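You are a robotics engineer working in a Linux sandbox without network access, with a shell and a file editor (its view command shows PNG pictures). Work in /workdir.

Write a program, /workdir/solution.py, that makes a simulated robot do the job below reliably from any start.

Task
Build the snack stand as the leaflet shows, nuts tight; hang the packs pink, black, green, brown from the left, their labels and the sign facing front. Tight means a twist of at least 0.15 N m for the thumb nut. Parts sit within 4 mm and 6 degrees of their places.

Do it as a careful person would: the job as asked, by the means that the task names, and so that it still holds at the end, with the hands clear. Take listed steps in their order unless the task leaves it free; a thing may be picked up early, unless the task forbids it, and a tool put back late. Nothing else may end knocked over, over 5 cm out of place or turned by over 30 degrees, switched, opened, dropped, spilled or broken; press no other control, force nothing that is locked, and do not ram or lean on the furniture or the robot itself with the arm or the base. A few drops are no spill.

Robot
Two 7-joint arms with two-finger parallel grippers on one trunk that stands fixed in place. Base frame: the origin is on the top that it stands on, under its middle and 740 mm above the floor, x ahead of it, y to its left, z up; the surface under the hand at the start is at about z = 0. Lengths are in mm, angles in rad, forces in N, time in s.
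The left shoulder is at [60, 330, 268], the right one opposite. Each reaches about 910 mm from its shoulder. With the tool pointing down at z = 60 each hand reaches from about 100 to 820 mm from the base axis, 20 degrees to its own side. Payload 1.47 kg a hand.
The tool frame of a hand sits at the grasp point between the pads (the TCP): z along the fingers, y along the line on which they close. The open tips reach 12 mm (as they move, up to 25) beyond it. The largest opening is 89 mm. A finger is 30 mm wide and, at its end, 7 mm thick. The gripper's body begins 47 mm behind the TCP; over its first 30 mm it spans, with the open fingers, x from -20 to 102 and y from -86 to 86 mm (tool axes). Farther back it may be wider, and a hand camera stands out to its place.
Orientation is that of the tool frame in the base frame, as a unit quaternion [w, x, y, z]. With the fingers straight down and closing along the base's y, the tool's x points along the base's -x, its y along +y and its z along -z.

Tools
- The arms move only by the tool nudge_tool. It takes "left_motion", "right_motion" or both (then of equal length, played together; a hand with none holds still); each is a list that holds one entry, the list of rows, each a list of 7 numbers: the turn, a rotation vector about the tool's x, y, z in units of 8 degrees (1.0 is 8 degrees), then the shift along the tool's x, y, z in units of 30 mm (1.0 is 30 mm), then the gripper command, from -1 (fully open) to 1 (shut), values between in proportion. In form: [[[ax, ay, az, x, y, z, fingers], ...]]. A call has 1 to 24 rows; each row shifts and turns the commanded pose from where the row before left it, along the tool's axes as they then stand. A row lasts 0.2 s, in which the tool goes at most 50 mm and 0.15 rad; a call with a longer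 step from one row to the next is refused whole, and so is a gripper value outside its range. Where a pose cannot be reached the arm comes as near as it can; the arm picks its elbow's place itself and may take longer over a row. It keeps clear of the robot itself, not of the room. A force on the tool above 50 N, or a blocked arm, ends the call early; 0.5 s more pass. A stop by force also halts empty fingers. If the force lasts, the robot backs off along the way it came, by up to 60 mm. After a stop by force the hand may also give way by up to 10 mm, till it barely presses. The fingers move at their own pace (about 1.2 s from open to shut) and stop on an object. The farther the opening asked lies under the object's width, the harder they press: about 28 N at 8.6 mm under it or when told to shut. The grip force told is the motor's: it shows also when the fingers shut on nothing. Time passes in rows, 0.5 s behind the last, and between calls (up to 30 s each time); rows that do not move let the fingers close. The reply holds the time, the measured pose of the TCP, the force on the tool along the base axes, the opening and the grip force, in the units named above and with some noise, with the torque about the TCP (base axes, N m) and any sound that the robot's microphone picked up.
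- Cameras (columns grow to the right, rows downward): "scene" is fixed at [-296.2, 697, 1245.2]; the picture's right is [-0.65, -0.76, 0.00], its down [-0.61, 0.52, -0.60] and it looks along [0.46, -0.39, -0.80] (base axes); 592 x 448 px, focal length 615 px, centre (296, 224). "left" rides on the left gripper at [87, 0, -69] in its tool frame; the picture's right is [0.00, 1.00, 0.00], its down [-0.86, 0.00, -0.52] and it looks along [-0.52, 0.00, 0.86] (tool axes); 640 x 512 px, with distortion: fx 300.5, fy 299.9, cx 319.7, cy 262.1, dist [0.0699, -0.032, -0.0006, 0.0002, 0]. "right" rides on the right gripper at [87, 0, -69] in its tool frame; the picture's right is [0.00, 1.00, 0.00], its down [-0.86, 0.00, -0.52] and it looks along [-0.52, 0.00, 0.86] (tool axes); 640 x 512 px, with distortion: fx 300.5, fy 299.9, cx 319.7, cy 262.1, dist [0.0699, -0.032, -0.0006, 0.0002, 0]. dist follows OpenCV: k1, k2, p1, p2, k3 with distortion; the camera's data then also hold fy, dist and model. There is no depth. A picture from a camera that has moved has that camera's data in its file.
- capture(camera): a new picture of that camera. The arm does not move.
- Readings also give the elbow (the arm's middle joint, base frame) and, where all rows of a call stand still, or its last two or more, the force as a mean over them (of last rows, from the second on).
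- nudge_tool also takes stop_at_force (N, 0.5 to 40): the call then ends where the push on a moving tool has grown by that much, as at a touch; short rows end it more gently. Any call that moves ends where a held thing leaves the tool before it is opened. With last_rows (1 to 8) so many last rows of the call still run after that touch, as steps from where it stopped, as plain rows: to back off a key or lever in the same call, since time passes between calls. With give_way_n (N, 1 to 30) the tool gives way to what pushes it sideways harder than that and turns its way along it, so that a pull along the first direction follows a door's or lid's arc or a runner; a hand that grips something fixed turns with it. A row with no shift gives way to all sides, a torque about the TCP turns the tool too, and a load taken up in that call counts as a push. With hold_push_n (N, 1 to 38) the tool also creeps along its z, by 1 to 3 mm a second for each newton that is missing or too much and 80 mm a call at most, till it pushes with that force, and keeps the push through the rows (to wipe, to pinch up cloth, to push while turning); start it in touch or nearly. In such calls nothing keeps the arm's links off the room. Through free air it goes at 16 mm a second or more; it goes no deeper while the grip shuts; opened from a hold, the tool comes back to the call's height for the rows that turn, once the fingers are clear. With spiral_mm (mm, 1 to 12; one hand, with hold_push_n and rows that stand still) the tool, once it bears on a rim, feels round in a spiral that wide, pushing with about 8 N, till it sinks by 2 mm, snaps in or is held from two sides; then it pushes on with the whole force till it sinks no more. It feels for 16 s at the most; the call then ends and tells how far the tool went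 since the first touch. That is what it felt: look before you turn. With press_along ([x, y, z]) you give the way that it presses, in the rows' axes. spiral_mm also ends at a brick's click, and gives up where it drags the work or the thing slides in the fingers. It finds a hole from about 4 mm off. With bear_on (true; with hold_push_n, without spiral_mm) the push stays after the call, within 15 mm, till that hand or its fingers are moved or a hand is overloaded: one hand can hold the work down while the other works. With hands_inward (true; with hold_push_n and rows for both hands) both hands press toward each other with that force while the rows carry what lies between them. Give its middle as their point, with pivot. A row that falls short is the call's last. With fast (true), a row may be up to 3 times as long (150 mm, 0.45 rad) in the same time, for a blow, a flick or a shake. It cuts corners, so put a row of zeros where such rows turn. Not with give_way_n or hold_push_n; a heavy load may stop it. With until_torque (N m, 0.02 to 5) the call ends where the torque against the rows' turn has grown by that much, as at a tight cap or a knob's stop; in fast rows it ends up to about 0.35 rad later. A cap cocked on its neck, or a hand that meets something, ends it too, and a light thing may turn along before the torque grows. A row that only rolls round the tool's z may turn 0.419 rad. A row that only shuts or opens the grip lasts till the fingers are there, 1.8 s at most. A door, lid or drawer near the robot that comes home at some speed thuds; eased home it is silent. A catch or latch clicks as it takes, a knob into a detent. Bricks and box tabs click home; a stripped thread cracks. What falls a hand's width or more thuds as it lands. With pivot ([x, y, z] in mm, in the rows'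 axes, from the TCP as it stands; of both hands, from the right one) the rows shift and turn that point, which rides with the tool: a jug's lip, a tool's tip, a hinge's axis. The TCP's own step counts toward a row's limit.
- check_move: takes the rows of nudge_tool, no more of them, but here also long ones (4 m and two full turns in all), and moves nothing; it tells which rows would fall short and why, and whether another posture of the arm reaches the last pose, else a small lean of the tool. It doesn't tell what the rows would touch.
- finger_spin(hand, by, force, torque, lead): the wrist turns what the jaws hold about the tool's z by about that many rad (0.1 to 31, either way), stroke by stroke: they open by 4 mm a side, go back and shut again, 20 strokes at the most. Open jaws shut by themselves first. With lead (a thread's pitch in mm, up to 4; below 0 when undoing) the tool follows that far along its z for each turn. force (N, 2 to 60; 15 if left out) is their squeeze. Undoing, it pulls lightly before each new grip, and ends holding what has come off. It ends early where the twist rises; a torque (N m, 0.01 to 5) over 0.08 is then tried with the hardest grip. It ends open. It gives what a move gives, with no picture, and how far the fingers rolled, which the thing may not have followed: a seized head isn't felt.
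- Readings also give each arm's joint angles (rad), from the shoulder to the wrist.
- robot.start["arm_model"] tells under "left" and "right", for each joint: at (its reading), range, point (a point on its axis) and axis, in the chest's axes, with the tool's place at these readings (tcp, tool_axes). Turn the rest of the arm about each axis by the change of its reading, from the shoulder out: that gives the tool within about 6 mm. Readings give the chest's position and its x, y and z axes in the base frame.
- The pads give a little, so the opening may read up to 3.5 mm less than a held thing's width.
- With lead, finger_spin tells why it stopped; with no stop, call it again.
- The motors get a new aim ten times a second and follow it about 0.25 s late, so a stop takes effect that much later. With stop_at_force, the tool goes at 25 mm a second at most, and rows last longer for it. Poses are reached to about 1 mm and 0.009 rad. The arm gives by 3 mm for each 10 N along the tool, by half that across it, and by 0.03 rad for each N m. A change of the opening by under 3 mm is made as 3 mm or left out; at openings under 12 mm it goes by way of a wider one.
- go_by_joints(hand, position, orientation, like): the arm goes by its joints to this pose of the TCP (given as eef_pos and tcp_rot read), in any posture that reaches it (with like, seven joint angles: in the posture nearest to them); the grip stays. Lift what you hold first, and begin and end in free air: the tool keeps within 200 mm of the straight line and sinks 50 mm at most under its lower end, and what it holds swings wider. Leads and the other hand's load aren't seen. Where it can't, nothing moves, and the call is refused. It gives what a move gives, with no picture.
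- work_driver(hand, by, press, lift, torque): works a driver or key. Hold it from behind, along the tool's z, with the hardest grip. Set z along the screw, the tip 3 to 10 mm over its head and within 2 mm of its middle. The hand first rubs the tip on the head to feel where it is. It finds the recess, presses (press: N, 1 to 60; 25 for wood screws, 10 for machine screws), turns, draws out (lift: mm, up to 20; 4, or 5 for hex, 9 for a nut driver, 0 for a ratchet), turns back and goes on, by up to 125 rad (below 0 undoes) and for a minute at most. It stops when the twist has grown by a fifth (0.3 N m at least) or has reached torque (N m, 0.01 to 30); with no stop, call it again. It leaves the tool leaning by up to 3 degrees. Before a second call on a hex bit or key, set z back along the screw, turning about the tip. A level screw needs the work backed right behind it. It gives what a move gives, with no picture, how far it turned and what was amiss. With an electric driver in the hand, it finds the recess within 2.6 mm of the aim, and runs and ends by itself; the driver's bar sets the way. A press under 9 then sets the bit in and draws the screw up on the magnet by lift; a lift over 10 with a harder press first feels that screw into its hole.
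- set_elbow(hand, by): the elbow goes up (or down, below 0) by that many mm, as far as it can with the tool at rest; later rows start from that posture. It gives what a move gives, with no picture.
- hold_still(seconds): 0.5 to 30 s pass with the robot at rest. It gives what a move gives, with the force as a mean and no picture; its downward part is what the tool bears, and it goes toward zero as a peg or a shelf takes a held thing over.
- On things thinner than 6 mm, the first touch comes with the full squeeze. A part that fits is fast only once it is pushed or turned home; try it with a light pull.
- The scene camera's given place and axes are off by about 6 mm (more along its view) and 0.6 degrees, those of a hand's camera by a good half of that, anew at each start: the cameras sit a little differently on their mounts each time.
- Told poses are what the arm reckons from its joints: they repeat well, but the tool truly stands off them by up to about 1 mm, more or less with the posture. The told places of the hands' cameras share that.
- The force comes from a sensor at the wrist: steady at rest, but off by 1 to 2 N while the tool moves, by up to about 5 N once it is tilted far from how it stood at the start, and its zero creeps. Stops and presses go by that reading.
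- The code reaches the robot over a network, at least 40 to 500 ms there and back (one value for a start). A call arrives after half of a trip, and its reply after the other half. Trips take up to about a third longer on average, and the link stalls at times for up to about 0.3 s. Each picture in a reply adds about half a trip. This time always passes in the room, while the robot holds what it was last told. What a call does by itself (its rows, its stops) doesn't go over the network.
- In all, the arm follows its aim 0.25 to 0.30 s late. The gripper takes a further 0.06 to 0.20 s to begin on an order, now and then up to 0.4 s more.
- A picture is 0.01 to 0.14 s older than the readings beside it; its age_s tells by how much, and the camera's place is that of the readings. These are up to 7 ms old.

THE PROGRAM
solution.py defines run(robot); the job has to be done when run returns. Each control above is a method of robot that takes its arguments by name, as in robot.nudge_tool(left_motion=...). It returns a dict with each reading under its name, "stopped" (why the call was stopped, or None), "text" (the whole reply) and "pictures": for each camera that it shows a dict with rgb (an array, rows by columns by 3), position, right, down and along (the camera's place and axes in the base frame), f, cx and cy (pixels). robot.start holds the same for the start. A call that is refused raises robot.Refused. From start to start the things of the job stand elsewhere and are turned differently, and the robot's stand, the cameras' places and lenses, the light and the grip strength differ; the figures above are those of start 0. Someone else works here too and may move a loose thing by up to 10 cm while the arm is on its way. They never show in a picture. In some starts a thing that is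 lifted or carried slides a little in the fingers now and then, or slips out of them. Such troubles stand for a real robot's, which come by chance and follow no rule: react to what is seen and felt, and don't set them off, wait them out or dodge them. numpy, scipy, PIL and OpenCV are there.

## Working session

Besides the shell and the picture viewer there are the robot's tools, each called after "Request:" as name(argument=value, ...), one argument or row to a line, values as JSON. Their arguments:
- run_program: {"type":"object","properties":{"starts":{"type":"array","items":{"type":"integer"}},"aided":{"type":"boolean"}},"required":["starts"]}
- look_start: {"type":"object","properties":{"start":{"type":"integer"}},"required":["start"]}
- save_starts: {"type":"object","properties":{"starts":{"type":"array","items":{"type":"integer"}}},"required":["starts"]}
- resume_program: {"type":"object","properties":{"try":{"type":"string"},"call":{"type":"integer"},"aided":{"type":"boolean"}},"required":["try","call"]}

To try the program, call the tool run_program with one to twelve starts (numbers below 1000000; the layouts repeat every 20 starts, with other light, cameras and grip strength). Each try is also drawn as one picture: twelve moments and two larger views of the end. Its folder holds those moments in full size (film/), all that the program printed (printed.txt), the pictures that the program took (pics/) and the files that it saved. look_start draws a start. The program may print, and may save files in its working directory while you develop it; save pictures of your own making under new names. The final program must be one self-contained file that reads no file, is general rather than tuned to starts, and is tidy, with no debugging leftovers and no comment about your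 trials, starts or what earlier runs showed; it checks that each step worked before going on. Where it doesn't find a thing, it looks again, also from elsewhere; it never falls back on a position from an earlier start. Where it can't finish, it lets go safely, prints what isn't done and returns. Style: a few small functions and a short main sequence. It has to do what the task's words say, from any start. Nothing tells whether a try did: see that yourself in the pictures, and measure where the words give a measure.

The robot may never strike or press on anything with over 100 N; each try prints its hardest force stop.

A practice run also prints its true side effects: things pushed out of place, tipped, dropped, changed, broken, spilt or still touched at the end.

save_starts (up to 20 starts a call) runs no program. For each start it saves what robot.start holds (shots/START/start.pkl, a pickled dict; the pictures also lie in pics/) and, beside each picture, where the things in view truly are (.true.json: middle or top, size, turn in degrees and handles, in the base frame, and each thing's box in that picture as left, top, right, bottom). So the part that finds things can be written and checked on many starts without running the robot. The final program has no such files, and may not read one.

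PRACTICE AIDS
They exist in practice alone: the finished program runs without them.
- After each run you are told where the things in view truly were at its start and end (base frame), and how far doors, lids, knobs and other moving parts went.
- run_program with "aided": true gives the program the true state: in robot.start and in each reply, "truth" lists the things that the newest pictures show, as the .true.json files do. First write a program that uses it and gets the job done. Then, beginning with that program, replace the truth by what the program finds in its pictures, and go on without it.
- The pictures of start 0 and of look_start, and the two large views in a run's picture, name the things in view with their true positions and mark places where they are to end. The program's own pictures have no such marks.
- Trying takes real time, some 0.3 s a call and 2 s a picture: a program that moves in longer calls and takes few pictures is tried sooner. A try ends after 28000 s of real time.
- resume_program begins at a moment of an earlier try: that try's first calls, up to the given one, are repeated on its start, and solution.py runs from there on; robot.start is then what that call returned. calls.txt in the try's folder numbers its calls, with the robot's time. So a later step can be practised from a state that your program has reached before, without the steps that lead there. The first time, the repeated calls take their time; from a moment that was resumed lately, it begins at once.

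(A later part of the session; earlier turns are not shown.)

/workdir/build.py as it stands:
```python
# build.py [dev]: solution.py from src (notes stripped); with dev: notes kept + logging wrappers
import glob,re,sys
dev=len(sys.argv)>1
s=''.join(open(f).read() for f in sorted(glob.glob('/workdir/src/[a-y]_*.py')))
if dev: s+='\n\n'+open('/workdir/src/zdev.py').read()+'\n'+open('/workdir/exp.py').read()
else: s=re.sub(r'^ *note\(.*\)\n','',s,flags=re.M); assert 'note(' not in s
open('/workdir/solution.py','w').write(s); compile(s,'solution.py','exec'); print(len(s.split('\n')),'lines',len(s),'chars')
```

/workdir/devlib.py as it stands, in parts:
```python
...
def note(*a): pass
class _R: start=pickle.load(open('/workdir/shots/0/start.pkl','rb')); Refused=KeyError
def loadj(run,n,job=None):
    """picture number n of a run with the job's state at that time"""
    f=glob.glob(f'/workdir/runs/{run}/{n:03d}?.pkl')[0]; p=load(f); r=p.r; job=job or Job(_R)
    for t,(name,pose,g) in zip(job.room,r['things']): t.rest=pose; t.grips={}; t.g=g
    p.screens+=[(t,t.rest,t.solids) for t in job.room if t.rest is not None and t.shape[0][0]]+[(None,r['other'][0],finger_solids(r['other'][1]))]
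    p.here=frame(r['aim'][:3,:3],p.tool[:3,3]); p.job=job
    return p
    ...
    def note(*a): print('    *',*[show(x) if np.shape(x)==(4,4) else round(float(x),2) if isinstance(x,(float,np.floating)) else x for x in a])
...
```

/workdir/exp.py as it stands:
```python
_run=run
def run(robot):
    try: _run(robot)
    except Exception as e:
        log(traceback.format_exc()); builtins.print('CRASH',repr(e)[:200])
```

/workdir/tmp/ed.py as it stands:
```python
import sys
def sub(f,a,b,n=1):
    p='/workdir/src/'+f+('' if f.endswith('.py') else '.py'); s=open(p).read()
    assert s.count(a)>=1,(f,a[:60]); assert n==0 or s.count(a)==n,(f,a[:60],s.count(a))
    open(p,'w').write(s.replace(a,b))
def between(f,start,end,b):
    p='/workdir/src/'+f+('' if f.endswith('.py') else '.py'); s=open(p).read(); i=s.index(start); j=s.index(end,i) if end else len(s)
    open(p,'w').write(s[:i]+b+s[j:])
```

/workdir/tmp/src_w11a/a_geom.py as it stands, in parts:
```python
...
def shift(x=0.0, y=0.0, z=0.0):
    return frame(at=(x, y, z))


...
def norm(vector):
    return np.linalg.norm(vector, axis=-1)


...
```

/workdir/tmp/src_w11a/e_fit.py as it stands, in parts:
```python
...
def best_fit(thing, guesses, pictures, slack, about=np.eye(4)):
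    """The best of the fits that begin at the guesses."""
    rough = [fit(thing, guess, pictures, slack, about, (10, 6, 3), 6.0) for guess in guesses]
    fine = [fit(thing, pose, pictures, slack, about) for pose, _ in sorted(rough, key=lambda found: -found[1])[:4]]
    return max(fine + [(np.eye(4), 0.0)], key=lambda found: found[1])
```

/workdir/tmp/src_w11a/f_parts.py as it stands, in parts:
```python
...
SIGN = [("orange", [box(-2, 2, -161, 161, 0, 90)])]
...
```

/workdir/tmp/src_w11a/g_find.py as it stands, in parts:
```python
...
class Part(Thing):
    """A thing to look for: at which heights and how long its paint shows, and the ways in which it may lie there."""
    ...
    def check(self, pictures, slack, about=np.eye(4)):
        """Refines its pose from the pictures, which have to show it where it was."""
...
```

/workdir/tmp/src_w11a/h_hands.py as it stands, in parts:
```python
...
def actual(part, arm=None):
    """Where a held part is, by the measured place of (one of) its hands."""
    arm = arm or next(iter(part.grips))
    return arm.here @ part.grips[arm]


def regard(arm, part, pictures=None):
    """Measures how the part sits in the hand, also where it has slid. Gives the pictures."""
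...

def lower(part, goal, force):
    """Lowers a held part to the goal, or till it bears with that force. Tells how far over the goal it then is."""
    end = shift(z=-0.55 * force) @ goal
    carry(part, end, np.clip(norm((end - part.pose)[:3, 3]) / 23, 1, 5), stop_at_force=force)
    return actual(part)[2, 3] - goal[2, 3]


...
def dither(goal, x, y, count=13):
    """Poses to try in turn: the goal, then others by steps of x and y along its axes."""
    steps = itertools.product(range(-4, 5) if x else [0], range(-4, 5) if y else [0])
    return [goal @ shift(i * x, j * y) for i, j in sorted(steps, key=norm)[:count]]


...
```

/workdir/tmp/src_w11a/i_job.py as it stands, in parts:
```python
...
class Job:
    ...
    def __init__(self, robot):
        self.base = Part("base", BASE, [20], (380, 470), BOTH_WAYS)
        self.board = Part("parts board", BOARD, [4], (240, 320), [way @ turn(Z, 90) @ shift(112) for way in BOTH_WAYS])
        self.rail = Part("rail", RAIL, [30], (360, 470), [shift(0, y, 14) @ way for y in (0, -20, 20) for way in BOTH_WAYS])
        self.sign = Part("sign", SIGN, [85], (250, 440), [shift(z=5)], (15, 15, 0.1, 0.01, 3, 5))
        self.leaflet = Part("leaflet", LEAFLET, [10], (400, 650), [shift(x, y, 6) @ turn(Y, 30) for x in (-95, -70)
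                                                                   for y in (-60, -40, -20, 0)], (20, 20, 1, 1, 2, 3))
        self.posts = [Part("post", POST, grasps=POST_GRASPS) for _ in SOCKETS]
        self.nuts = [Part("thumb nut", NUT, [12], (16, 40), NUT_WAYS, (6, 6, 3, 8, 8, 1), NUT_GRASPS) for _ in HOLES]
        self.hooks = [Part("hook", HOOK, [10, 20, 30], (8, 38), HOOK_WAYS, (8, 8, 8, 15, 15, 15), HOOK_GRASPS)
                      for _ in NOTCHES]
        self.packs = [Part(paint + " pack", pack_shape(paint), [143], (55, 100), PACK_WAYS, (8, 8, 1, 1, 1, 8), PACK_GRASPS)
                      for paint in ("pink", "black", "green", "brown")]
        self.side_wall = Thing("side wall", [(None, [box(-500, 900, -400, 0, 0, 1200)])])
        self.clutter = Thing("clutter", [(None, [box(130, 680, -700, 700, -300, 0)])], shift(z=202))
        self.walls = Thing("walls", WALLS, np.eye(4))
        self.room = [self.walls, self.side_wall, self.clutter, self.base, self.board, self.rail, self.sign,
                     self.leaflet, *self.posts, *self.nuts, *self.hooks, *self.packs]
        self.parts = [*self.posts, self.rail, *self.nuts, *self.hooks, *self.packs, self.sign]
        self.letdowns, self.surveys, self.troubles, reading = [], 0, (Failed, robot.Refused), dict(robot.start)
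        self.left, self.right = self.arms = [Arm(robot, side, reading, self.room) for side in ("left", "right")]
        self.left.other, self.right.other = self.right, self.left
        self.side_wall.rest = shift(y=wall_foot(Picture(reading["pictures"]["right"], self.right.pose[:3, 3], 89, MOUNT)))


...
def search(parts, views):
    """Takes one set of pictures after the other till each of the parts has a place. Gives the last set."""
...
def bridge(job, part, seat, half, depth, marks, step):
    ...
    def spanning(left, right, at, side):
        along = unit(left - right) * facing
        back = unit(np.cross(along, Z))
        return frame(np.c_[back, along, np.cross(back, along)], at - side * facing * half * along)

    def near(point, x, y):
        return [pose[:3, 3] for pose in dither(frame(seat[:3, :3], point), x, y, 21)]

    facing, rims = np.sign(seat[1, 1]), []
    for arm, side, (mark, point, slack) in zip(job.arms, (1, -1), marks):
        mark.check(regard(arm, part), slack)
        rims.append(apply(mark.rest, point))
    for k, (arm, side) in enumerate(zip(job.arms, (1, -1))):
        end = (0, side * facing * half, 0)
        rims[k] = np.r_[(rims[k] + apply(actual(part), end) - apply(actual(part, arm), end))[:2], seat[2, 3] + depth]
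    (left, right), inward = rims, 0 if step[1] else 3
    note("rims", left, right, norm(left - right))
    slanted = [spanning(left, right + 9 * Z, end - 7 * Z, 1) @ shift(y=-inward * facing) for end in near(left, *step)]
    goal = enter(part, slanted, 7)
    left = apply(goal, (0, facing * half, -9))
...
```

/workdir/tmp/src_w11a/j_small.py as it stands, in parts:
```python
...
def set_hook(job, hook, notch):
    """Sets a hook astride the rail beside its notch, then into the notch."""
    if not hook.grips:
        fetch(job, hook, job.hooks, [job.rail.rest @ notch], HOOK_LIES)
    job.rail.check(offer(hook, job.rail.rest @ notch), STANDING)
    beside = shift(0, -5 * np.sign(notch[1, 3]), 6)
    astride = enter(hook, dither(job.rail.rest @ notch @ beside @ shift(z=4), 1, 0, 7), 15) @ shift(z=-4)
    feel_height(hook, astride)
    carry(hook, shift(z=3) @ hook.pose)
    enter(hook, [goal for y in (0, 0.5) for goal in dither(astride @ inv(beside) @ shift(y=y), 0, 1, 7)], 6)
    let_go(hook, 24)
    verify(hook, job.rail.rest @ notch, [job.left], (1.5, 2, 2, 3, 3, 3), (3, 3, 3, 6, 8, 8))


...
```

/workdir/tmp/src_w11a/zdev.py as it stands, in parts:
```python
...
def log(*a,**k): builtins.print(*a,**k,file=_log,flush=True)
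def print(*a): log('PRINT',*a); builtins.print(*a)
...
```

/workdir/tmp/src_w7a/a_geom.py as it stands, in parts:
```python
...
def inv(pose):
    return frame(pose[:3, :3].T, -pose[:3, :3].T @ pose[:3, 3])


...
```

```bash
cd /workdir && grep -h "rims" runs/03[46]_*/log.txt | awk '{printf "%.0f ", $NF}'; echo; cat > tmp/e1.py <<'EOF'
from ed import *
sub('i_job','''        self.sign = Part("sign", SIGN, [85], (250, 440), [shift(z=5)], (15, 15, 0.1, 0.01, 3, 5))
''','''        self.sign = Part("sign", SIGN, [85], (250, 440), dither(shift(z=5), 0, 15, 7), (15, 15, 0.1, 0.01, 3, 5))
''')
sub('h_hands','''def lower(part, goal, force):''','''def regard_together(part):
    """Measures a part in two hands; where these disagree, from the pose that suits both. Gives each hand's pictures."""
    views = {arm: regard(arm, part) for arm in part.grips}
    poses = [actual(part, arm) for arm in views]
    if norm((poses[0] - poses[1])[:3, 3]) > 7:
        pose, _ = best_fit(part, poses, sum(views.values(), []), (2, 5, 5, 1, 2, 1))
        note(part.name, "together", pose, _)
        for arm, pictures in views.items():
            part.grips[arm] = inv(arm.here) @ pose
            regard(arm, part, pictures)
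    return views


def lower(part, goal, force):''')
sub('i_job','''    facing, rims = np.sign(seat[1, 1]), []
    for arm, side, (mark, point, slack) in zip(job.arms, (1, -1), marks):
        mark.check(regard(arm, part), slack)
''','''    facing, views, rims = np.sign(seat[1, 1]), regard_together(part), []
    for arm, (mark, point, slack) in zip(job.arms, marks):
        mark.check(views[arm], slack)
''')
sub('j_small','shift(0, -5 * np.sign(notch[1, 3]), 6)','shift(0, -7 * np.sign(notch[1, 3]), 6)')
EOF
PYTHONPATH=tmp python tmp/e1.py
cat > tmp/t2.py <<'EOF'
from devlib import *
import devlib as D,re
class A:
    def __init__(s,p): s.p=p; s.here=p.here; s.aim=p.r['aim']
    def capture(s): return s.p
for run in sorted(glob.glob('/workdir/runs/03[46]_start*'))[int(sys.argv[1])::2]:
    name=run.split('/')[-1]; L=open(run+'/log.txt').read().split('\n'); out=[]
    for i,l in enumerate(L):
        if '* rims' not in l: continue
        ns=[int(re.search(r'#(\d+)',x)[1]) for x in L[max(0,i-12):i] if 'picture' in x][-2:]
        ps=[loadj(name,n) for n in ns]; job=ps[0].job; part=[t for t in job.room if getattr(t,'g',None)][0]
        arms=[A(p) for p in ps]; part.grips={a:part.g[a.p.r['side']] for a in arms}
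        for p in ps: p.screens=[s for s in p.screens]
        fired=[]; D.note=lambda *a: fired.append(a[1]) if a[1]=='together' else None
        regard_together(part); P=[actual(part,a) for a in arms]
        out.append(f"{part.name[0]}{'!'*len(fired)}{(P[0]-P[1])[:3,3].round(0).astype(int)}"+(f"y{P[0][1,3]:.0f}" if fired else ''))
    print(name[-3:],*out,flush=True)
EOF
./py tmp/t2.py 0 > tmp/o0.txt 2>&1 & ./py tmp/t2.py 1 > tmp/o1.txt 2>&1; wait; sort tmp/o0.txt tmp/o1.txt
```

```text
379 322 379 322 379 322 379 322 379 322 380 322 379 322 380 325 326 325 379 322 380 322 380 322 379 323 379 322 379 322 379 338 337 335 339 338 332 379 322 380 322 379 323 379 322 379 322 379 323 380 322 380 322 
181 r[ 0  1 -1] s[ 0  0 -2]
183 r[-1  1  0] s[ 0  0 -1]
184 r[-1  1  3] s[0 0 1]
185 r[ 0  1 -1] s[ 0  0 -2]
189 r[0 2 1] s[-1  1 -2]
190 r[0 1 2] s[0 1 0]
193 r[-1  2  4] s[0 0 0]
194 r[1 1 1] s[-2 -3  1] s[-2 -3  1] s[-2 -3  0]
195 r[0 1 1] s[-1  1  0]
196 r[0 1 3] s[ 0  0 -1]
198 r[ 0  2 -1] s[1 1 0]
199
200 r[1 2 4] s[1 1 0]
201 r[-1  0  0] s[-1  0 -2]
204 r[0 1 3] s[-1  0  2]
205 r[0 1 1] s![0 2 1]y42 s![0 1 1]y41 s![0 1 1]y39 s![0 2 2]y39 s![0 2 1]y40 s![0 1 1]y40
207 r[0 0 0] s[ 0  0 -2]
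209 r[ 0  1 -1] s[ 0  0 -2]
210 r[0 2 0] s[0 1 0]
212 r[-1  1  2] s[-1  0  1]
213 r[0 1 0] s[0 0 1]
214 r[0 1 0] s[0 0 0]
217 r[0 1 2] s[0 1 1]
219 r[1 2 4] s[0 1 1]
```

```bash
cd /workdir && for r in runs/03[46]_*; do for n in $(grep -n -E "twist 0\.2[0-5]" $r/log.txt | cut -d: -f1); do echo $r; sed -n "$((n-18)),$((n))p" $r/log.txt | sed -E 's/ +/ /g; s/.*nudge([0-9]+) .* y(-?[0-9.]+) z.* w([0-9./]+) F.* M\[ ?-?[0-9.]+ +-?[0-9.]+ +(-?[0-9.]+) *\].*/n\1 y\2 w\3 Mz\4/' | tr '\n' ';'; echo; done; done; grep -h twist runs/034*/log.txt | awk '{printf $3" "}'
```

```text
runs/036_start200
n24 y-88.1 w25.4/23 Mz-0.14;n1 y-88.1 w32.4/0 Mz-0.02;n2 y-75.3 w32.4/0 Mz-0.02;n2 y-75.3 w26.1/23 Mz-0.01;n1 y-79.0 w26.1/23 Mz0.14;n1 y-83.2 w25.7/23 Mz0.12;n1 y-87.1 w25.7/23 Mz0.;n1 y-90.6 w25.4/23 Mz0.21;n1 y-94.6 w25.4/23 Mz0.23;n1 y-98.8 w25.7/23 Mz0.23;n1 y-102.8 w26.1/23 Mz0.22;n1 y-106.9 w26.1/23 Mz0.18;n1 y-111.0 w26.1/23 Mz0.14;n1 y-115.0 w25.7/23 Mz0.12;n1 y-119.1 w25.7/23 Mz0.01;n1 y-119.3 w25.7/23 Mz0.07;n1 y-119.3 w32.4/0 Mz-0.02;n3 y-98.3 w32.4/0 Mz-0.02; * twist 0.25;
runs/036_start205
n24 y91.1 w25.1/25 Mz-0.01;n1 y90.5 w33.5/0 Mz-0.01;n4 y114.1 w33.5/0 Mz0.;n2 y114.1 w25.7/25 Mz0.03;n1 y110.5 w25.7/25 Mz0.06;n1 y106.4 w25.7/25 Mz0.07;n1 y102.3 w25.7/25 Mz0.07;n1 y98.6 w25.7/25 Mz0.14;n1 y94.5 w25.7/25 Mz0.18;n1 y90.8 w25.7/25 Mz0.21;n1 y87.0 w26.0/25 Mz0.23;n1 y82.6 w26.0/25 Mz0.22;n1 y78.6 w26.0/25 Mz0.19;n1 y74.5 w26.0/25 Mz0.13;n1 y70.2 w25.7/25 Mz0.08;n1 y70.2 w25.7/25 Mz-0.06;n1 y70.2 w32.9/0 Mz0.;n3 y91.1 w32.9/0 Mz0.; * twist 0.23;
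0.32 0.29 0.34 0.31 0.31 0.32 0.3 0.31 0.34 0.29 0.31 0.31 0.29 0.32 0.32 0.3 0.33 0.31 0.27 0.32 0.29 0.34 
```

```bash
cd /workdir; time WALL=28 ./dryall 2,7,8,9,10,15 | cut -c1-220; python build.py dev
```

```text
0 2:L0 2sign 7:L0 3part slack0.06 8:L6 2part 9:L9 2part slack0.08 10:s0s0L0 2part 15:L0 42base 45s
1 2:L-0 11sign v[1] 7:L0 2part slack0.04 8:L0 2part slack0.04 9:s0s0L0 1part slack0.08 10:L0 3rail 15:L0 42base 27s
2 2:L0 2sign 7:L-0 0part 8:L0 3part 9:L0 3part 10:L0 1leaf 15:L0 42base 7s
3 2:L0 1sign 7:L42 2wall 8:L0 3part 9:L0 2part 10:L0 2part 15:L0 42base 9s
4 2:L0 2sign 7:L-0 2part 8:s0L-0 2part 9:L13 4rail slack0.06 10:L0 3part 15:L0 42base 13s
5 2:L0 2sign 7:s0L45 2part slack0.04 8:L0 3part slack0.05 9:s0L0 2part 10:s0L0 2part 15:L0 34side 53s
6 2:L0 2sign 7:L0 2part slack0.06 8:L0 2part slack0.06 9:L0 3part 10:L0 2part 15:L0 34side 8s
7 2:L0 2sign 7:L0 3part slack0.04 8:L0 2rail slack0.07 9:L0 3part 10:L-0 2leaf 15:L0 35side 8s
8 2:L0 2sign 7:L0 3part 8:L0 2part 9:L-0 4rail 10:L0 2part 15:L0 42base 7s
9 2:L0 1sign 7:L15 1rail slack0.05 8:L0 2part slack0.04 9:L0 2part 10:s7L40 2part 15:L0 36side 13s
10 2:L0 1sign 7:L0 2part slack0.04 8:L0 2part slack0.05 9:L0 2part 10:L0 2part 15:L0 6side 7s
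11 2:L0 1sign 7:L-15 2rail slack0.05 8:L0 3part 9:L0 2part 10:s0L0 2wall slack0.09 15:L0 42base 24s
12 2:L0 2sign 7:L0 3part 8:L0 3part 9:L0 3part 10:L0 3part 15:L0 35side 7s
13 2:L0 1sign 7:L0 3part slack0.04 8:L0 3part 9:L-0 2part 10:s0s0L-0 2part 15:L0 25side 28s
14 2:L-0 1sign v[1] 7:L1 1rail slack0.04 8:L0 4rail 9:L42 2wall 10:L0 3part 15:L-0 26side 21s
15 2:L0 1sign 7:L0 2part slack0.04 8:L0 4part 9:s0s0L0 2part 10:L-0 3rail slack0.09 15:L0 34side 24s
16 2:L0 2sign 7:L-0 3rail slack0.07 8:L0 2part 9:L0 2part 10:L0 2part 15:L0 42base 7s
17 2:L-0 23sign v[1] 7:L-1 2rail 8:L0 2part 9:L0 2part 10:L0 1leaf 15:L0 42base 15s
18 2:L0 1sign 7:L-30 1rail 8:L0 2part 9:L0 2part 10:L0 2part 15:L0 42base 9s
19 2:L0 1sign 7:L-0 3rail slack0.06 8:L0 3part 9:L5 1rail 10:L0 3part 15:L0 21side 8s
1763 lines 89948 chars
real	3m13.292s
user	5m31.042s
sys	0m0.855s
```

Request:
run_program(
  starts=[202,203,206,208,211,215,216,218,225,234,229,221],
)

```text
start 202: the program ran to its end; ended at 1312 s after 550 calls; force stops 0; side effects: none; picture: runs/037_start202/film.png
truly, at the start (base frame, mm): stand base middle [281.0, -133.0, 18.0], turned -88.0 degrees; post middle [463.0, 207.0, 101.0], turned -90.0 degrees; post middle [463.0, 143.0, 101.0], turned -90.0 degrees; notched rail middle [414.0, -183.0, 29.0], turned -95.0 degrees; stand sign middle [472.0, -188.0, 50.0], turned -95.0 degrees; hook middle [415.0, 250.0, 16.0], turned -86.0 degrees; pink wafer hang pack middle [350.0, -496.0, 77.0], turned -88.0 degrees; hook middle [300.0, 143.0, 26.0], turned -90.0 degrees; hook middle [375.0, 142.0, 26.0], turned -89.0 degrees; green wafer hang pack middle [412.0, -494.0, 77.0], turned -88.0 degrees; hook middle [502.0, 127.0, 16.0], turned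 158.0 degrees; chocolate wafer hang pack middle [288.0, -498.0, 77.0], turned -88.0 degrees; thumb nut middle [294.0, 180.0, 10.0], turned -90.0 degrees; thumb nut middle [235.0, 143.0, 10.0], turned -90.0 degrees; pouch tray middle [319.0, -497.0, 9.0], turned -88.0 degrees; rail rest middle [436.0, -185.0, 13.0], turned -95.0 degrees
truly, at the end (base frame, mm): stand base middle [281.0, -133.0, 18.0], turned -88.0 degrees; post middle [296.0, 57.0, 103.0], turned 156.0 degrees; post middle [309.0, -322.0, 103.0], turned -105.0 degrees; notched rail middle [308.0, -133.0, 193.0], turned -88.0 degrees; stand sign middle [325.0, -133.0, 231.0], turned -88.0 degrees; hook middle [281.0, -177.0, 195.0], turned -88.0 degrees; pink wafer hang pack middle [273.0, -4.0, 123.0], turned -88.0 degrees; hook middle [275.0, -4.0, 195.0], turned -88.0 degrees; spiral biscuit hang pack middle [275.0, -91.0, 123.0], turned -87.0 degrees; hook middle [278.0, -91.0, 195.0], turned -88.0 degrees; green wafer hang pack middle [278.0, -177.0, 123.0], turned -88.0 degrees; hook middle [284.0, -263.0, 195.0], turned -88.0 degrees; chocolate wafer hang pack middle [282.0, -263.0, 123.0], turned -88.0 degrees; thumb nut middle [308.0, -322.0, 192.0], turned 81.0 degrees; thumb nut middle [295.0, 57.0, 192.0], turned -154.0 degrees

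start 203: the program ran to its end; ended at 1700 s after 752 calls; force stops 0; side effects: none; picture: runs/037_start203/film.png
truly, at the start (base frame, mm): stand base middle [285.0, -51.0, 18.0], turned -88.0 degrees; post middle [466.0, 329.0, 101.0], turned -83.0 degrees; post middle [473.0, 265.0, 101.0], turned -83.0 degrees; notched rail middle [428.0, -34.0, 29.0], turned -89.0 degrees; stand sign middle [485.0, -33.0, 50.0], turned -89.0 degrees; hook middle [202.0, 369.0, 9.0], turned 160.0 degrees; pink wafer hang pack middle [342.0, -372.0, 77.0], turned -77.0 degrees; hook middle [312.0, 245.0, 27.0], turned -83.0 degrees; spiral biscuit hang pack middle [221.0, -400.0, 77.0], turned -77.0 degrees; hook middle [378.0, 318.0, 26.0], turned -83.0 degrees; green wafer hang pack middle [403.0, -358.0, 77.0], turned -77.0 degrees; hook middle [386.0, 255.0, 26.0], turned -83.0 degrees; chocolate wafer hang pack middle [282.0, -386.0, 77.0], turned -77.0 degrees; thumb nut middle [240.0, 301.0, 10.0], turned -83.0 degrees; thumb nut middle [247.0, 238.0, 10.0], turned -83.0 degrees; rail rest middle [449.0, -34.0, 13.0], turned -89.0 degrees
truly, at the end (base frame, mm): stand base middle [286.0, -51.0, 18.0], turned -88.0 degrees; post middle [299.0, 141.0, 103.0], turned -172.0 degrees; post middle [315.0, -239.0, 103.0], turned 161.0 degrees; notched rail middle [312.0, -50.0, 193.0], turned -88.0 degrees; stand sign middle [328.0, -48.0, 231.0], turned -88.0 degrees; hook middle [289.0, -181.0, 195.0], turned -88.0 degrees; pink wafer hang pack middle [276.0, 78.0, 123.0], turned -87.0 degrees; hook middle [278.0, 78.0, 195.0], turned -88.0 degrees; spiral biscuit hang pack middle [279.0, -8.0, 122.0], turned -87.0 degrees; hook middle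 [285.0, -94.0, 195.0], turned -88.0 degrees; green wafer hang pack middle [282.0, -94.0, 122.0], turned -87.0 degrees; hook middle [282.0, -8.0, 195.0], turned -88.0 degrees; chocolate wafer hang pack middle [287.0, -181.0, 123.0], turned -88.0 degrees; thumb nut middle [298.0, 141.0, 192.0], turned 22.0 degrees; thumb nut middle [314.0, -239.0, 192.0], turned 40.0 degrees
pink pack: it slipped from the right hand
sign: the sign doesn't go in
sign: the sign doesn't go home
sign: the sign doesn't go home
sign: the sign doesn't go home

start 206: the program ran to its end; ended at 1212 s after 513 calls; force stops 0; side effects: none; picture: runs/037_start206/film.png
truly, at the start (base frame, mm): stand base middle [226.0, -29.0, 18.0], turned -83.0 degrees; post middle [431.0, 335.0, 101.0], turned -100.0 degrees; post middle [420.0, 272.0, 101.0], turned -100.0 degrees; notched rail middle [362.0, -28.0, 29.0], turned -90.0 degrees; stand sign middle [420.0, -28.0, 50.0], turned -90.0 degrees; hook middle [271.0, 365.0, 27.0], turned -100.0 degrees; pink wafer hang pack middle [328.0, -351.0, 77.0], turned -98.0 degrees; hook middle [259.0, 302.0, 27.0], turned -100.0 degrees; spiral biscuit hang pack middle [205.0, -333.0, 77.0], turned -98.0 degrees; hook middle [345.0, 351.0, 26.0], turned -100.0 degrees; green wafer hang pack middle [389.0, -360.0, 77.0], turned -98.0 degrees; hook middle [333.0, 288.0, 26.0], turned -100.0 degrees; chocolate wafer hang pack middle [267.0, -342.0, 77.0], turned -98.0 degrees; thumb nut middle [251.0, 261.0, 8.0], turned 31.0 degrees; thumb nut middle [194.0, 301.0, 10.0], turned -149.0 degrees; pouch tray middle [298.0, -347.0, 9.0], turned -98.0 degrees
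truly, at the end (base frame, mm): stand base middle [227.0, -29.0, 18.0], turned -83.0 degrees; post middle [224.0, 162.0, 103.0], turned 147.0 degrees; post middle [272.0, -214.0, 103.0], turned 169.0 degrees; notched rail middle [255.0, -26.0, 193.0], turned -83.0 degrees; stand sign middle [271.0, -24.0, 231.0], turned -83.0 degrees; hook middle [243.0, -157.0, 195.0], turned -83.0 degrees; pink wafer hang pack middle [207.0, 98.0, 123.0], turned -83.0 degrees; hook middle [210.0, 98.0, 195.0], turned -83.0 degrees; spiral biscuit hang pack middle [218.0, 13.0, 123.0], turned -83.0 degrees; hook middle [232.0, -73.0, 195.0], turned -83.0 degrees; green wafer hang pack middle [230.0, -72.0, 123.0], turned -83.0 degrees; hook middle [221.0, 13.0, 195.0], turned -83.0 degrees; chocolate wafer hang pack middle [240.0, -157.0, 123.0], turned -83.0 degrees; thumb nut middle [272.0, -214.0, 192.0], turned 118.0 degrees; thumb nut middle [224.0, 162.0, 192.0], turned -60.0 degrees

start 208: the program ran to its end; ended at 1133 s after 502 calls; force stops 0; side effects: none; picture: runs/037_start208/film.png
truly, at the start (base frame, mm): stand base middle [243.0, -131.0, 18.0], turned -92.0 degrees; post middle [409.0, 238.0, 101.0], turned -86.0 degrees; post middle [414.0, 174.0, 101.0], turned -86.0 degrees; notched rail middle [365.0, -114.0, 29.0], turned -90.0 degrees; stand sign middle [423.0, -114.0, 50.0], turned -90.0 degrees; hook middle [296.0, 249.0, 20.0], turned 154.0 degrees; pink wafer hang pack middle [329.0, -435.0, 77.0], turned -87.0 degrees; hook middle [251.0, 162.0, 27.0], turned -86.0 degrees; spiral biscuit hang pack middle [205.0, -441.0, 77.0], turned -87.0 degrees; hook middle [363.0, 275.0, 20.0], turned -174.0 degrees; green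 wafer hang pack middle [391.0, -431.0, 77.0], turned -87.0 degrees; hook middle [326.0, 168.0, 26.0], turned -86.0 degrees; chocolate wafer hang pack middle [267.0, -438.0, 77.0], turned -87.0 degrees; thumb nut middle [178.0, 236.0, 10.0], turned -109.0 degrees; thumb nut middle [187.0, 157.0, 10.0], turned -86.0 degrees; rail rest middle [387.0, -114.0, 13.0], turned -90.0 degrees
truly, at the end (base frame, mm): stand base middle [243.0, -131.0, 18.0], turned -92.0 degrees; post middle [270.0, 57.0, 103.0], turned 155.0 degrees; post middle [258.0, -322.0, 103.0], turned 150.0 degrees; notched rail middle [269.0, -133.0, 193.0], turned -92.0 degrees; stand sign middle [285.0, -135.0, 231.0], turned -92.0 degrees; hook middle [239.0, -175.0, 195.0], turned -92.0 degrees; pink wafer hang pack middle [243.0, -3.0, 123.0], turned -92.0 degrees; hook middle [242.0, -89.0, 195.0], turned -92.0 degrees; spiral biscuit hang pack middle [240.0, -88.0, 123.0], turned -91.0 degrees; hook middle [235.0, -262.0, 195.0], turned -92.0 degrees; green wafer hang pack middle [237.0, -174.0, 123.0], turned -92.0 degrees; hook middle [245.0, -3.0, 195.0], turned -92.0 degrees; chocolate wafer hang pack middle [234.0, -262.0, 123.0], turned -92.0 degrees; thumb nut middle [257.0, -322.0, 192.0], turned -66.0 degrees; thumb nut middle [269.0, 57.0, 192.0], turned 141.0 degrees

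start 211: the program ran to its end; ended at 1312 s after 542 calls; force stops 0; side effects: none; picture: runs/037_start211/film.png
truly, at the start (base frame, mm): stand base middle [221.0, -70.0, 18.0], turned -91.0 degrees; post middle [411.0, 298.0, 101.0], turned -86.0 degrees; post middle [415.0, 234.0, 101.0], turned -86.0 degrees; notched rail middle [354.0, -81.0, 29.0], turned -89.0 degrees; stand sign middle [411.0, -80.0, 50.0], turned -89.0 degrees; hook middle [251.0, 263.0, 20.0], turned 167.0 degrees; pink wafer hang pack middle [333.0, -395.0, 77.0], turned -98.0 degrees; hook middle [284.0, 185.0, 16.0], turned -101.0 degrees; spiral biscuit hang pack middle [210.0, -377.0, 77.0], turned -98.0 degrees; hook middle [323.0, 293.0, 26.0], turned -86.0 degrees; green wafer hang pack middle [394.0, -404.0, 77.0], turned -98.0 degrees; hook middle [397.0, 363.0, 30.0], turned 2.0 degrees; chocolate wafer hang pack middle [272.0, -386.0, 77.0], turned -98.0 degrees; thumb nut middle [184.0, 283.0, 10.0], turned -86.0 degrees; thumb nut middle [188.0, 219.0, 10.0], turned -86.0 degrees; rail rest middle [376.0, -80.0, 13.0], turned -89.0 degrees
truly, at the end (base frame, mm): stand base middle [222.0, -70.0, 18.0], turned -91.0 degrees; post middle [246.0, 119.0, 103.0], turned 175.0 degrees; post middle [240.0, -260.0, 103.0], turned -171.0 degrees; notched rail middle [249.0, -71.0, 193.0], turned -91.0 degrees; stand sign middle [265.0, -72.0, 231.0], turned -91.0 degrees; hook middle [223.0, 59.0, 195.0], turned -91.0 degrees; pink wafer hang pack middle [219.0, 59.0, 123.0], turned -90.0 degrees; hook middle [221.0, -27.0, 195.0], turned -91.0 degrees; spiral biscuit hang pack middle [218.0, -27.0, 123.0], turned -90.0 degrees; hook middle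 [219.0, -113.0, 195.0], turned -91.0 degrees; green wafer hang pack middle [215.0, -113.0, 123.0], turned -90.0 degrees; hook middle [217.0, -200.0, 195.0], turned -91.0 degrees; chocolate wafer hang pack middle [215.0, -199.0, 123.0], turned -92.0 degrees; thumb nut middle [246.0, 119.0, 192.0], turned -62.0 degrees; thumb nut middle [240.0, -260.0, 192.0], turned -108.0 degrees

start 215: the program ran to its end; ended at 1361 s after 551 calls; force stops 0; side effects: none; picture: runs/037_start215/film.png
truly, at the start (base frame, mm): stand base middle [249.0, -17.0, 18.0], turned -91.0 degrees; post middle [412.0, 357.0, 101.0], turned -90.0 degrees; post middle [412.0, 293.0, 101.0], turned -90.0 degrees; notched rail middle [379.0, 9.0, 29.0], turned -91.0 degrees; stand sign middle [436.0, 8.0, 50.0], turned -91.0 degrees; hook middle [249.0, 357.0, 27.0], turned -90.0 degrees; pink wafer hang pack middle [334.0, -331.0, 77.0], turned -84.0 degrees; hook middle [355.0, 251.0, 16.0], turned 111.0 degrees; spiral biscuit hang pack middle [211.0, -343.0, 77.0], turned -84.0 degrees; hook middle [425.0, 415.0, 9.0], turned 157.0 degrees; green wafer hang pack middle [396.0, -324.0, 77.0], turned -84.0 degrees; hook middle [318.0, 351.0, 20.0], turned -179.0 degrees; chocolate wafer hang pack middle [273.0, -337.0, 77.0], turned -84.0 degrees; thumb nut middle [198.0, 397.0, 9.0], turned -14.0 degrees; thumb nut middle [220.0, 282.0, 10.0], turned 139.0 degrees; rail rest middle [400.0, 8.0, 13.0], turned -91.0 degrees
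truly, at the end (base frame, mm): stand base middle [249.0, -17.0, 18.0], turned -91.0 degrees; post middle [273.0, 173.0, 103.0], turned 176.0 degrees; post middle [268.0, -207.0, 103.0], turned 175.0 degrees; notched rail middle [277.0, -17.0, 193.0], turned -91.0 degrees; stand sign middle [293.0, -16.0, 231.0], turned -91.0 degrees; hook middle [250.0, 112.0, 195.0], turned -91.0 degrees; pink wafer hang pack middle [247.0, 112.0, 123.0], turned -91.0 degrees; hook middle [247.0, -59.0, 195.0], turned -91.0 degrees; spiral biscuit hang pack middle [246.0, 27.0, 123.0], turned -91.0 degrees; hook middle [246.0, -146.0, 195.0], turned -91.0 degrees; green wafer hang pack middle [245.0, -59.0, 123.0], turned -91.0 degrees; hook middle [249.0, 26.0, 195.0], turned -91.0 degrees; chocolate wafer hang pack middle [244.0, -146.0, 123.0], turned -91.0 degrees; thumb nut middle [268.0, -207.0, 192.0], turned -5.0 degrees; thumb nut middle [273.0, 173.0, 192.0], turned -32.0 degrees

start 216: the program ran to its end; ended at 1252 s after 548 calls; force stops 0; side effects: none; picture: runs/037_start216/film.png
truly, at the start (base frame, mm): stand base middle [299.0, -104.0, 18.0], turned -91.0 degrees; post middle [474.0, 234.0, 101.0], turned -90.0 degrees; post middle [474.0, 170.0, 101.0], turned -90.0 degrees; notched rail middle [435.0, -88.0, 29.0], turned -89.0 degrees; stand sign middle [493.0, -88.0, 50.0], turned -89.0 degrees; hook middle [290.0, 240.0, 20.0], turned -134.0 degrees; pink wafer hang pack middle [384.0, -441.0, 77.0], turned -83.0 degrees; hook middle [311.0, 169.0, 27.0], turned -90.0 degrees; hook middle [386.0, 234.0, 26.0], turned -90.0 degrees; green wafer hang pack middle [446.0, -434.0, 77.0], turned -83.0 degrees; hook middle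 [386.0, 170.0, 26.0], turned -90.0 degrees; chocolate wafer hang pack middle [323.0, -448.0, 77.0], turned -83.0 degrees; thumb nut middle [217.0, 228.0, 8.0], turned -44.0 degrees; thumb nut middle [246.0, 169.0, 10.0], turned -90.0 degrees; rail rest middle [457.0, -88.0, 13.0], turned -89.0 degrees; leaflet middle [638.0, 118.0, 133.0], turned -91.0 degrees
truly, at the end (base frame, mm): stand base middle [299.0, -104.0, 18.0], turned -91.0 degrees; post middle [324.0, 85.0, 103.0], turned 170.0 degrees; post middle [318.0, -294.0, 103.0], turned 134.0 degrees; notched rail middle [327.0, -105.0, 193.0], turned -91.0 degrees; stand sign middle [343.0, -107.0, 231.0], turned -91.0 degrees; hook middle [296.0, -234.0, 195.0], turned -91.0 degrees; pink wafer hang pack middle [297.0, 25.0, 123.0], turned -91.0 degrees; hook middle [300.0, 24.0, 195.0], turned -91.0 degrees; spiral biscuit hang pack middle [295.0, -62.0, 123.0], turned -89.0 degrees; hook middle [297.0, -147.0, 195.0], turned -91.0 degrees; green wafer hang pack middle [294.0, -147.0, 123.0], turned -90.0 degrees; hook middle [299.0, -62.0, 195.0], turned -91.0 degrees; chocolate wafer hang pack middle [294.0, -234.0, 123.0], turned -91.0 degrees; thumb nut middle [317.0, -294.0, 192.0], turned -52.0 degrees; thumb nut middle [323.0, 85.0, 192.0], turned 152.0 degrees

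start 218: the program ran to its end; ended at 1194 s after 485 calls; force stops 0; side effects: none; picture: runs/037_start218/film.png
truly, at the start (base frame, mm): stand base middle [234.0, -127.0, 18.0], turned -85.0 degrees; post middle [418.0, 245.0, 101.0], turned -92.0 degrees; post middle [416.0, 181.0, 101.0], turned -92.0 degrees; notched rail middle [369.0, -112.0, 29.0], turned -92.0 degrees; stand sign middle [426.0, -114.0, 50.0], turned -92.0 degrees; hook middle [205.0, 251.0, 20.0], turned -158.0 degrees; pink wafer hang pack middle [308.0, -467.0, 77.0], turned -105.0 degrees; hook middle [253.0, 188.0, 27.0], turned -92.0 degrees; spiral biscuit hang pack middle [188.0, -436.0, 77.0], turned -105.0 degrees; hook middle [331.0, 249.0, 26.0], turned -92.0 degrees; green wafer hang pack middle [368.0, -483.0, 77.0], turned -105.0 degrees; hook middle [328.0, 185.0, 26.0], turned -92.0 degrees; chocolate wafer hang pack middle [249.0, -452.0, 77.0], turned -105.0 degrees; thumb nut middle [374.0, 290.0, 8.0], turned 25.0 degrees; thumb nut middle [188.0, 191.0, 10.0], turned -92.0 degrees; leaflet middle [579.0, 158.0, 133.0], turned -86.0 degrees
truly, at the end (base frame, mm): stand base middle [234.0, -127.0, 18.0], turned -85.0 degrees; post middle [238.0, 63.0, 103.0], turned 161.0 degrees; post middle [274.0, -314.0, 103.0], turned 148.0 degrees; notched rail middle [263.0, -125.0, 193.0], turned -85.0 degrees; stand sign middle [279.0, -124.0, 231.0], turned -85.0 degrees; hook middle [222.0, 0.0, 195.0], turned -85.0 degrees; pink wafer hang pack middle [219.0, 0.0, 123.0], turned -84.0 degrees; hook middle [230.0, -85.0, 195.0], turned -85.0 degrees; spiral biscuit hang pack middle [227.0, -85.0, 123.0], turned -84.0 degrees; hook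 middle [238.0, -170.0, 195.0], turned -85.0 degrees; green wafer hang pack middle [235.0, -170.0, 123.0], turned -84.0 degrees; hook middle [246.0, -256.0, 195.0], turned -85.0 degrees; chocolate wafer hang pack middle [244.0, -256.0, 123.0], turned -84.0 degrees; thumb nut middle [238.0, 63.0, 192.0], turned -170.0 degrees; thumb nut middle [274.0, -314.0, 192.0], turned -136.0 degrees

start 225: the program ran to its end; ended at 1447 s after 628 calls; force stops 0; side effects: none; picture: runs/037_start225/film.png
truly, at the start (base frame, mm): stand base middle [228.0, 23.0, 18.0], turned -88.0 degrees; post middle [412.0, 357.0, 101.0], turned -90.0 degrees; post middle [412.0, 293.0, 101.0], turned -90.0 degrees; notched rail middle [362.0, -35.0, 29.0], turned -85.0 degrees; stand sign middle [419.0, -30.0, 50.0], turned -85.0 degrees; hook middle [256.0, 380.0, 9.0], turned 112.0 degrees; pink wafer hang pack middle [335.0, -338.0, 77.0], turned -85.0 degrees; hook middle [250.0, 293.0, 27.0], turned -90.0 degrees; spiral biscuit hang pack middle [211.0, -348.0, 77.0], turned -85.0 degrees; hook middle [325.0, 408.0, 30.0], turned -39.0 degrees; green wafer hang pack middle [397.0, -332.0, 77.0], turned -85.0 degrees; hook middle [325.0, 293.0, 26.0], turned -90.0 degrees; chocolate wafer hang pack middle [274.0, -343.0, 77.0], turned -85.0 degrees; thumb nut middle [185.0, 357.0, 10.0], turned -90.0 degrees; thumb nut middle [185.0, 293.0, 10.0], turned -90.0 degrees; pouch tray middle [304.0, -340.0, 9.0], turned -85.0 degrees
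truly, at the end (base frame, mm): stand base middle [228.0, 22.0, 18.0], turned -88.0 degrees; post middle [245.0, 212.0, 103.0], turned -179.0 degrees; post middle [255.0, -167.0, 103.0], turned 178.0 degrees; notched rail middle [256.0, 23.0, 193.0], turned -89.0 degrees; stand sign middle [272.0, 24.0, 231.0], turned -89.0 degrees; hook middle [230.0, -107.0, 195.0], turned -89.0 degrees; pink wafer hang pack middle [221.0, 153.0, 123.0], turned -88.0 degrees; hook middle [224.0, 152.0, 195.0], turned -89.0 degrees; spiral biscuit hang pack middle [223.0, 66.0, 123.0], turned -88.0 degrees; hook middle [226.0, 66.0, 195.0], turned -89.0 degrees; green wafer hang pack middle [226.0, -20.0, 123.0], turned -88.0 degrees; hook middle [228.0, -20.0, 195.0], turned -89.0 degrees; chocolate wafer hang pack middle [228.0, -107.0, 123.0], turned -89.0 degrees; thumb nut middle [244.0, 212.0, 192.0], turned 39.0 degrees; thumb nut middle [255.0, -167.0, 192.0], turned 66.0 degrees
black pack: it slipped from the right hand

start 234: the program ran to its end; ended at 1580 s after 635 calls; force stops 0; side effects: none; picture: runs/037_start234/film.png
truly, at the start (base frame, mm): stand base middle [249.0, -86.0, 18.0], turned 93.0 degrees; post middle [412.0, 307.0, 101.0], turned -90.0 degrees; post middle [412.0, 243.0, 101.0], turned -90.0 degrees; notched rail middle [374.0, -31.0, 29.0], turned -92.0 degrees; stand sign middle [431.0, -33.0, 50.0], turned -92.0 degrees; hook middle [240.0, 336.0, 20.0], turned 128.0 degrees; pink wafer hang pack middle [308.0, -419.0, 77.0], turned -104.0 degrees; hook middle [268.0, 202.0, 16.0], turned -91.0 degrees; spiral biscuit hang pack middle [188.0, -388.0, 77.0], turned -104.0 degrees; hook middle [312.0,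 367.0, 9.0], turned -165.0 degrees; green wafer hang pack middle [369.0, -434.0, 77.0], turned -104.0 degrees; hook middle [325.0, 243.0, 26.0], turned -90.0 degrees; chocolate wafer hang pack middle [249.0, -404.0, 77.0], turned -104.0 degrees; thumb nut middle [185.0, 307.0, 10.0], turned -90.0 degrees; thumb nut middle [185.0, 243.0, 10.0], turned -90.0 degrees; rail rest middle [396.0, -32.0, 13.0], turned -92.0 degrees
truly, at the end (base frame, mm): stand base middle [249.0, -86.0, 18.0], turned 93.0 degrees; post middle [238.0, -276.0, 103.0], turned 154.0 degrees; post middle [217.0, 102.0, 103.0], turned -179.0 degrees; notched rail middle [223.0, -88.0, 193.0], turned 93.0 degrees; stand sign middle [207.0, -90.0, 231.0], turned 93.0 degrees; hook middle [259.0, -215.0, 195.0], turned 93.0 degrees; pink wafer hang pack middle [261.0, -215.0, 123.0], turned 93.0 degrees; hook middle [249.0, -44.0, 195.0], turned 93.0 degrees; spiral biscuit hang pack middle [257.0, -128.0, 123.0], turned 93.0 degrees; hook middle [254.0, -129.0, 195.0], turned 93.0 degrees; green wafer hang pack middle [251.0, -43.0, 123.0], turned 93.0 degrees; hook middle [244.0, 43.0, 195.0], turned 93.0 degrees; chocolate wafer hang pack middle [246.0, 43.0, 123.0], turned 93.0 degrees; thumb nut middle [217.0, 102.0, 192.0], turned 17.0 degrees; thumb nut middle [239.0, -276.0, 192.0], turned -29.0 degrees
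hook: it slipped from the left hand

start 229: the program ran to its end; ended at 1240 s after 552 calls; force stops 0; side effects: none; picture: runs/037_start229/film.png
truly, at the start (base frame, mm): stand base middle [244.0, -26.0, 18.0], turned -91.0 degrees; post middle [442.0, 338.0, 101.0], turned -96.0 degrees; post middle [435.0, 274.0, 101.0], turned -96.0 degrees; notched rail middle [372.0, -6.0, 29.0], turned -88.0 degrees; stand sign middle [429.0, -4.0, 50.0], turned -88.0 degrees; hook middle [281.0, 358.0, 20.0], turned 28.0 degrees; pink wafer hang pack middle [330.0, -363.0, 77.0], turned -99.0 degrees; hook middle [273.0, 291.0, 27.0], turned -96.0 degrees; spiral biscuit hang pack middle [207.0, -344.0, 77.0], turned -99.0 degrees; hook middle [401.0, 317.0, 13.0], turned -109.0 degrees; green wafer hang pack middle [391.0, -373.0, 77.0], turned -99.0 degrees; hook middle [348.0, 283.0, 26.0], turned -98.0 degrees; chocolate wafer hang pack middle [269.0, -353.0, 77.0], turned -99.0 degrees; thumb nut middle [190.0, 392.0, 8.0], turned 120.0 degrees; thumb nut middle [226.0, 254.0, 8.0], turned 44.0 degrees; rail rest middle [393.0, -5.0, 13.0], turned -88.0 degrees
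truly, at the end (base frame, mm): stand base middle [244.0, -26.0, 18.0], turned -91.0 degrees; post middle [269.0, 163.0, 103.0], turned 173.0 degrees; post middle [263.0, -216.0, 103.0], turned 175.0 degrees; notched rail middle [271.0, -27.0, 193.0], turned -91.0 degrees; stand sign middle [288.0, -27.0, 231.0], turned -91.0 degrees; hook middle [240.0, -155.0, 195.0], turned -91.0 degrees; pink wafer hang pack middle [243.0, 103.0, 123.0], turned -90.0 degrees; hook middle [242.0, -69.0, 195.0], turned -91.0 degrees; spiral biscuit hang pack middle [240.0, 17.0, 123.0], turned -91.0 degrees; hook middle [244.0, 17.0, 195.0], turned -91.0 degrees; green wafer hang pack middle [238.0, -69.0, 123.0], turned -90.0 degrees; hook middle [246.0, 103.0, 195.0], turned -91.0 degrees; chocolate wafer hang pack middle [238.0, -155.0, 123.0], turned -91.0 degrees; thumb nut middle [269.0, 163.0, 192.0], turned 125.0 degrees; thumb nut middle [262.0, -216.0, 192.0], turned -23.0 degrees

start 221: the program ran to its end; ended at 1377 s after 538 calls; force stops 0; side effects: none; picture: runs/037_start221/film.png
truly, at the start (base frame, mm): stand base middle [234.0, -68.0, 18.0], turned -88.0 degrees; post middle [418.0, 322.0, 101.0], turned -86.0 degrees; post middle [422.0, 258.0, 101.0], turned -86.0 degrees; notched rail middle [356.0, -54.0, 29.0], turned 92.0 degrees; stand sign middle [431.0, -30.0, 50.0], turned -86.0 degrees; hook middle [256.0, 312.0, 27.0], turned -86.0 degrees; pink wafer hang pack middle [306.0, -396.0, 77.0], turned -100.0 degrees; hook middle [260.0, 248.0, 27.0], turned -86.0 degrees; spiral biscuit hang pack middle [184.0, -375.0, 77.0], turned -100.0 degrees; hook middle [366.0, 369.0, 30.0], turned 12.0 degrees; green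 wafer hang pack middle [367.0, -406.0, 77.0], turned -100.0 degrees; hook middle [394.0, 174.0, 16.0], turned 9.0 degrees; chocolate wafer hang pack middle [245.0, -386.0, 77.0], turned -100.0 degrees; thumb nut middle [191.0, 308.0, 10.0], turned -86.0 degrees; rail rest middle [395.0, -32.0, 13.0], turned -86.0 degrees; leaflet middle [590.0, 307.0, 133.0], turned -91.0 degrees
truly, at the end (base frame, mm): stand base middle [234.0, -68.0, 18.0], turned -88.0 degrees; post middle [250.0, 122.0, 103.0], turned 169.0 degrees; post middle [260.0, -258.0, 103.0], turned 178.0 degrees; notched rail middle [261.0, -69.0, 193.0], turned -88.0 degrees; stand sign middle [277.0, -68.0, 231.0], turned -88.0 degrees; hook middle [231.0, -26.0, 195.0], turned -88.0 degrees; pink wafer hang pack middle [227.0, 60.0, 123.0], turned -88.0 degrees; hook middle [229.0, 60.0, 195.0], turned -88.0 degrees; spiral biscuit hang pack middle [228.0, -26.0, 122.0], turned -88.0 degrees; hook middle [233.0, -112.0, 195.0], turned -88.0 degrees; green wafer hang pack middle [232.0, -112.0, 123.0], turned -88.0 degrees; hook middle [236.0, -199.0, 195.0], turned -88.0 degrees; chocolate wafer hang pack middle [235.0, -199.0, 123.0], turned -88.0 degrees; thumb nut middle [249.0, 122.0, 192.0], turned 68.0 degrees; thumb nut middle [259.0, -258.0, 192.0], turned -67.0 degrees
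```

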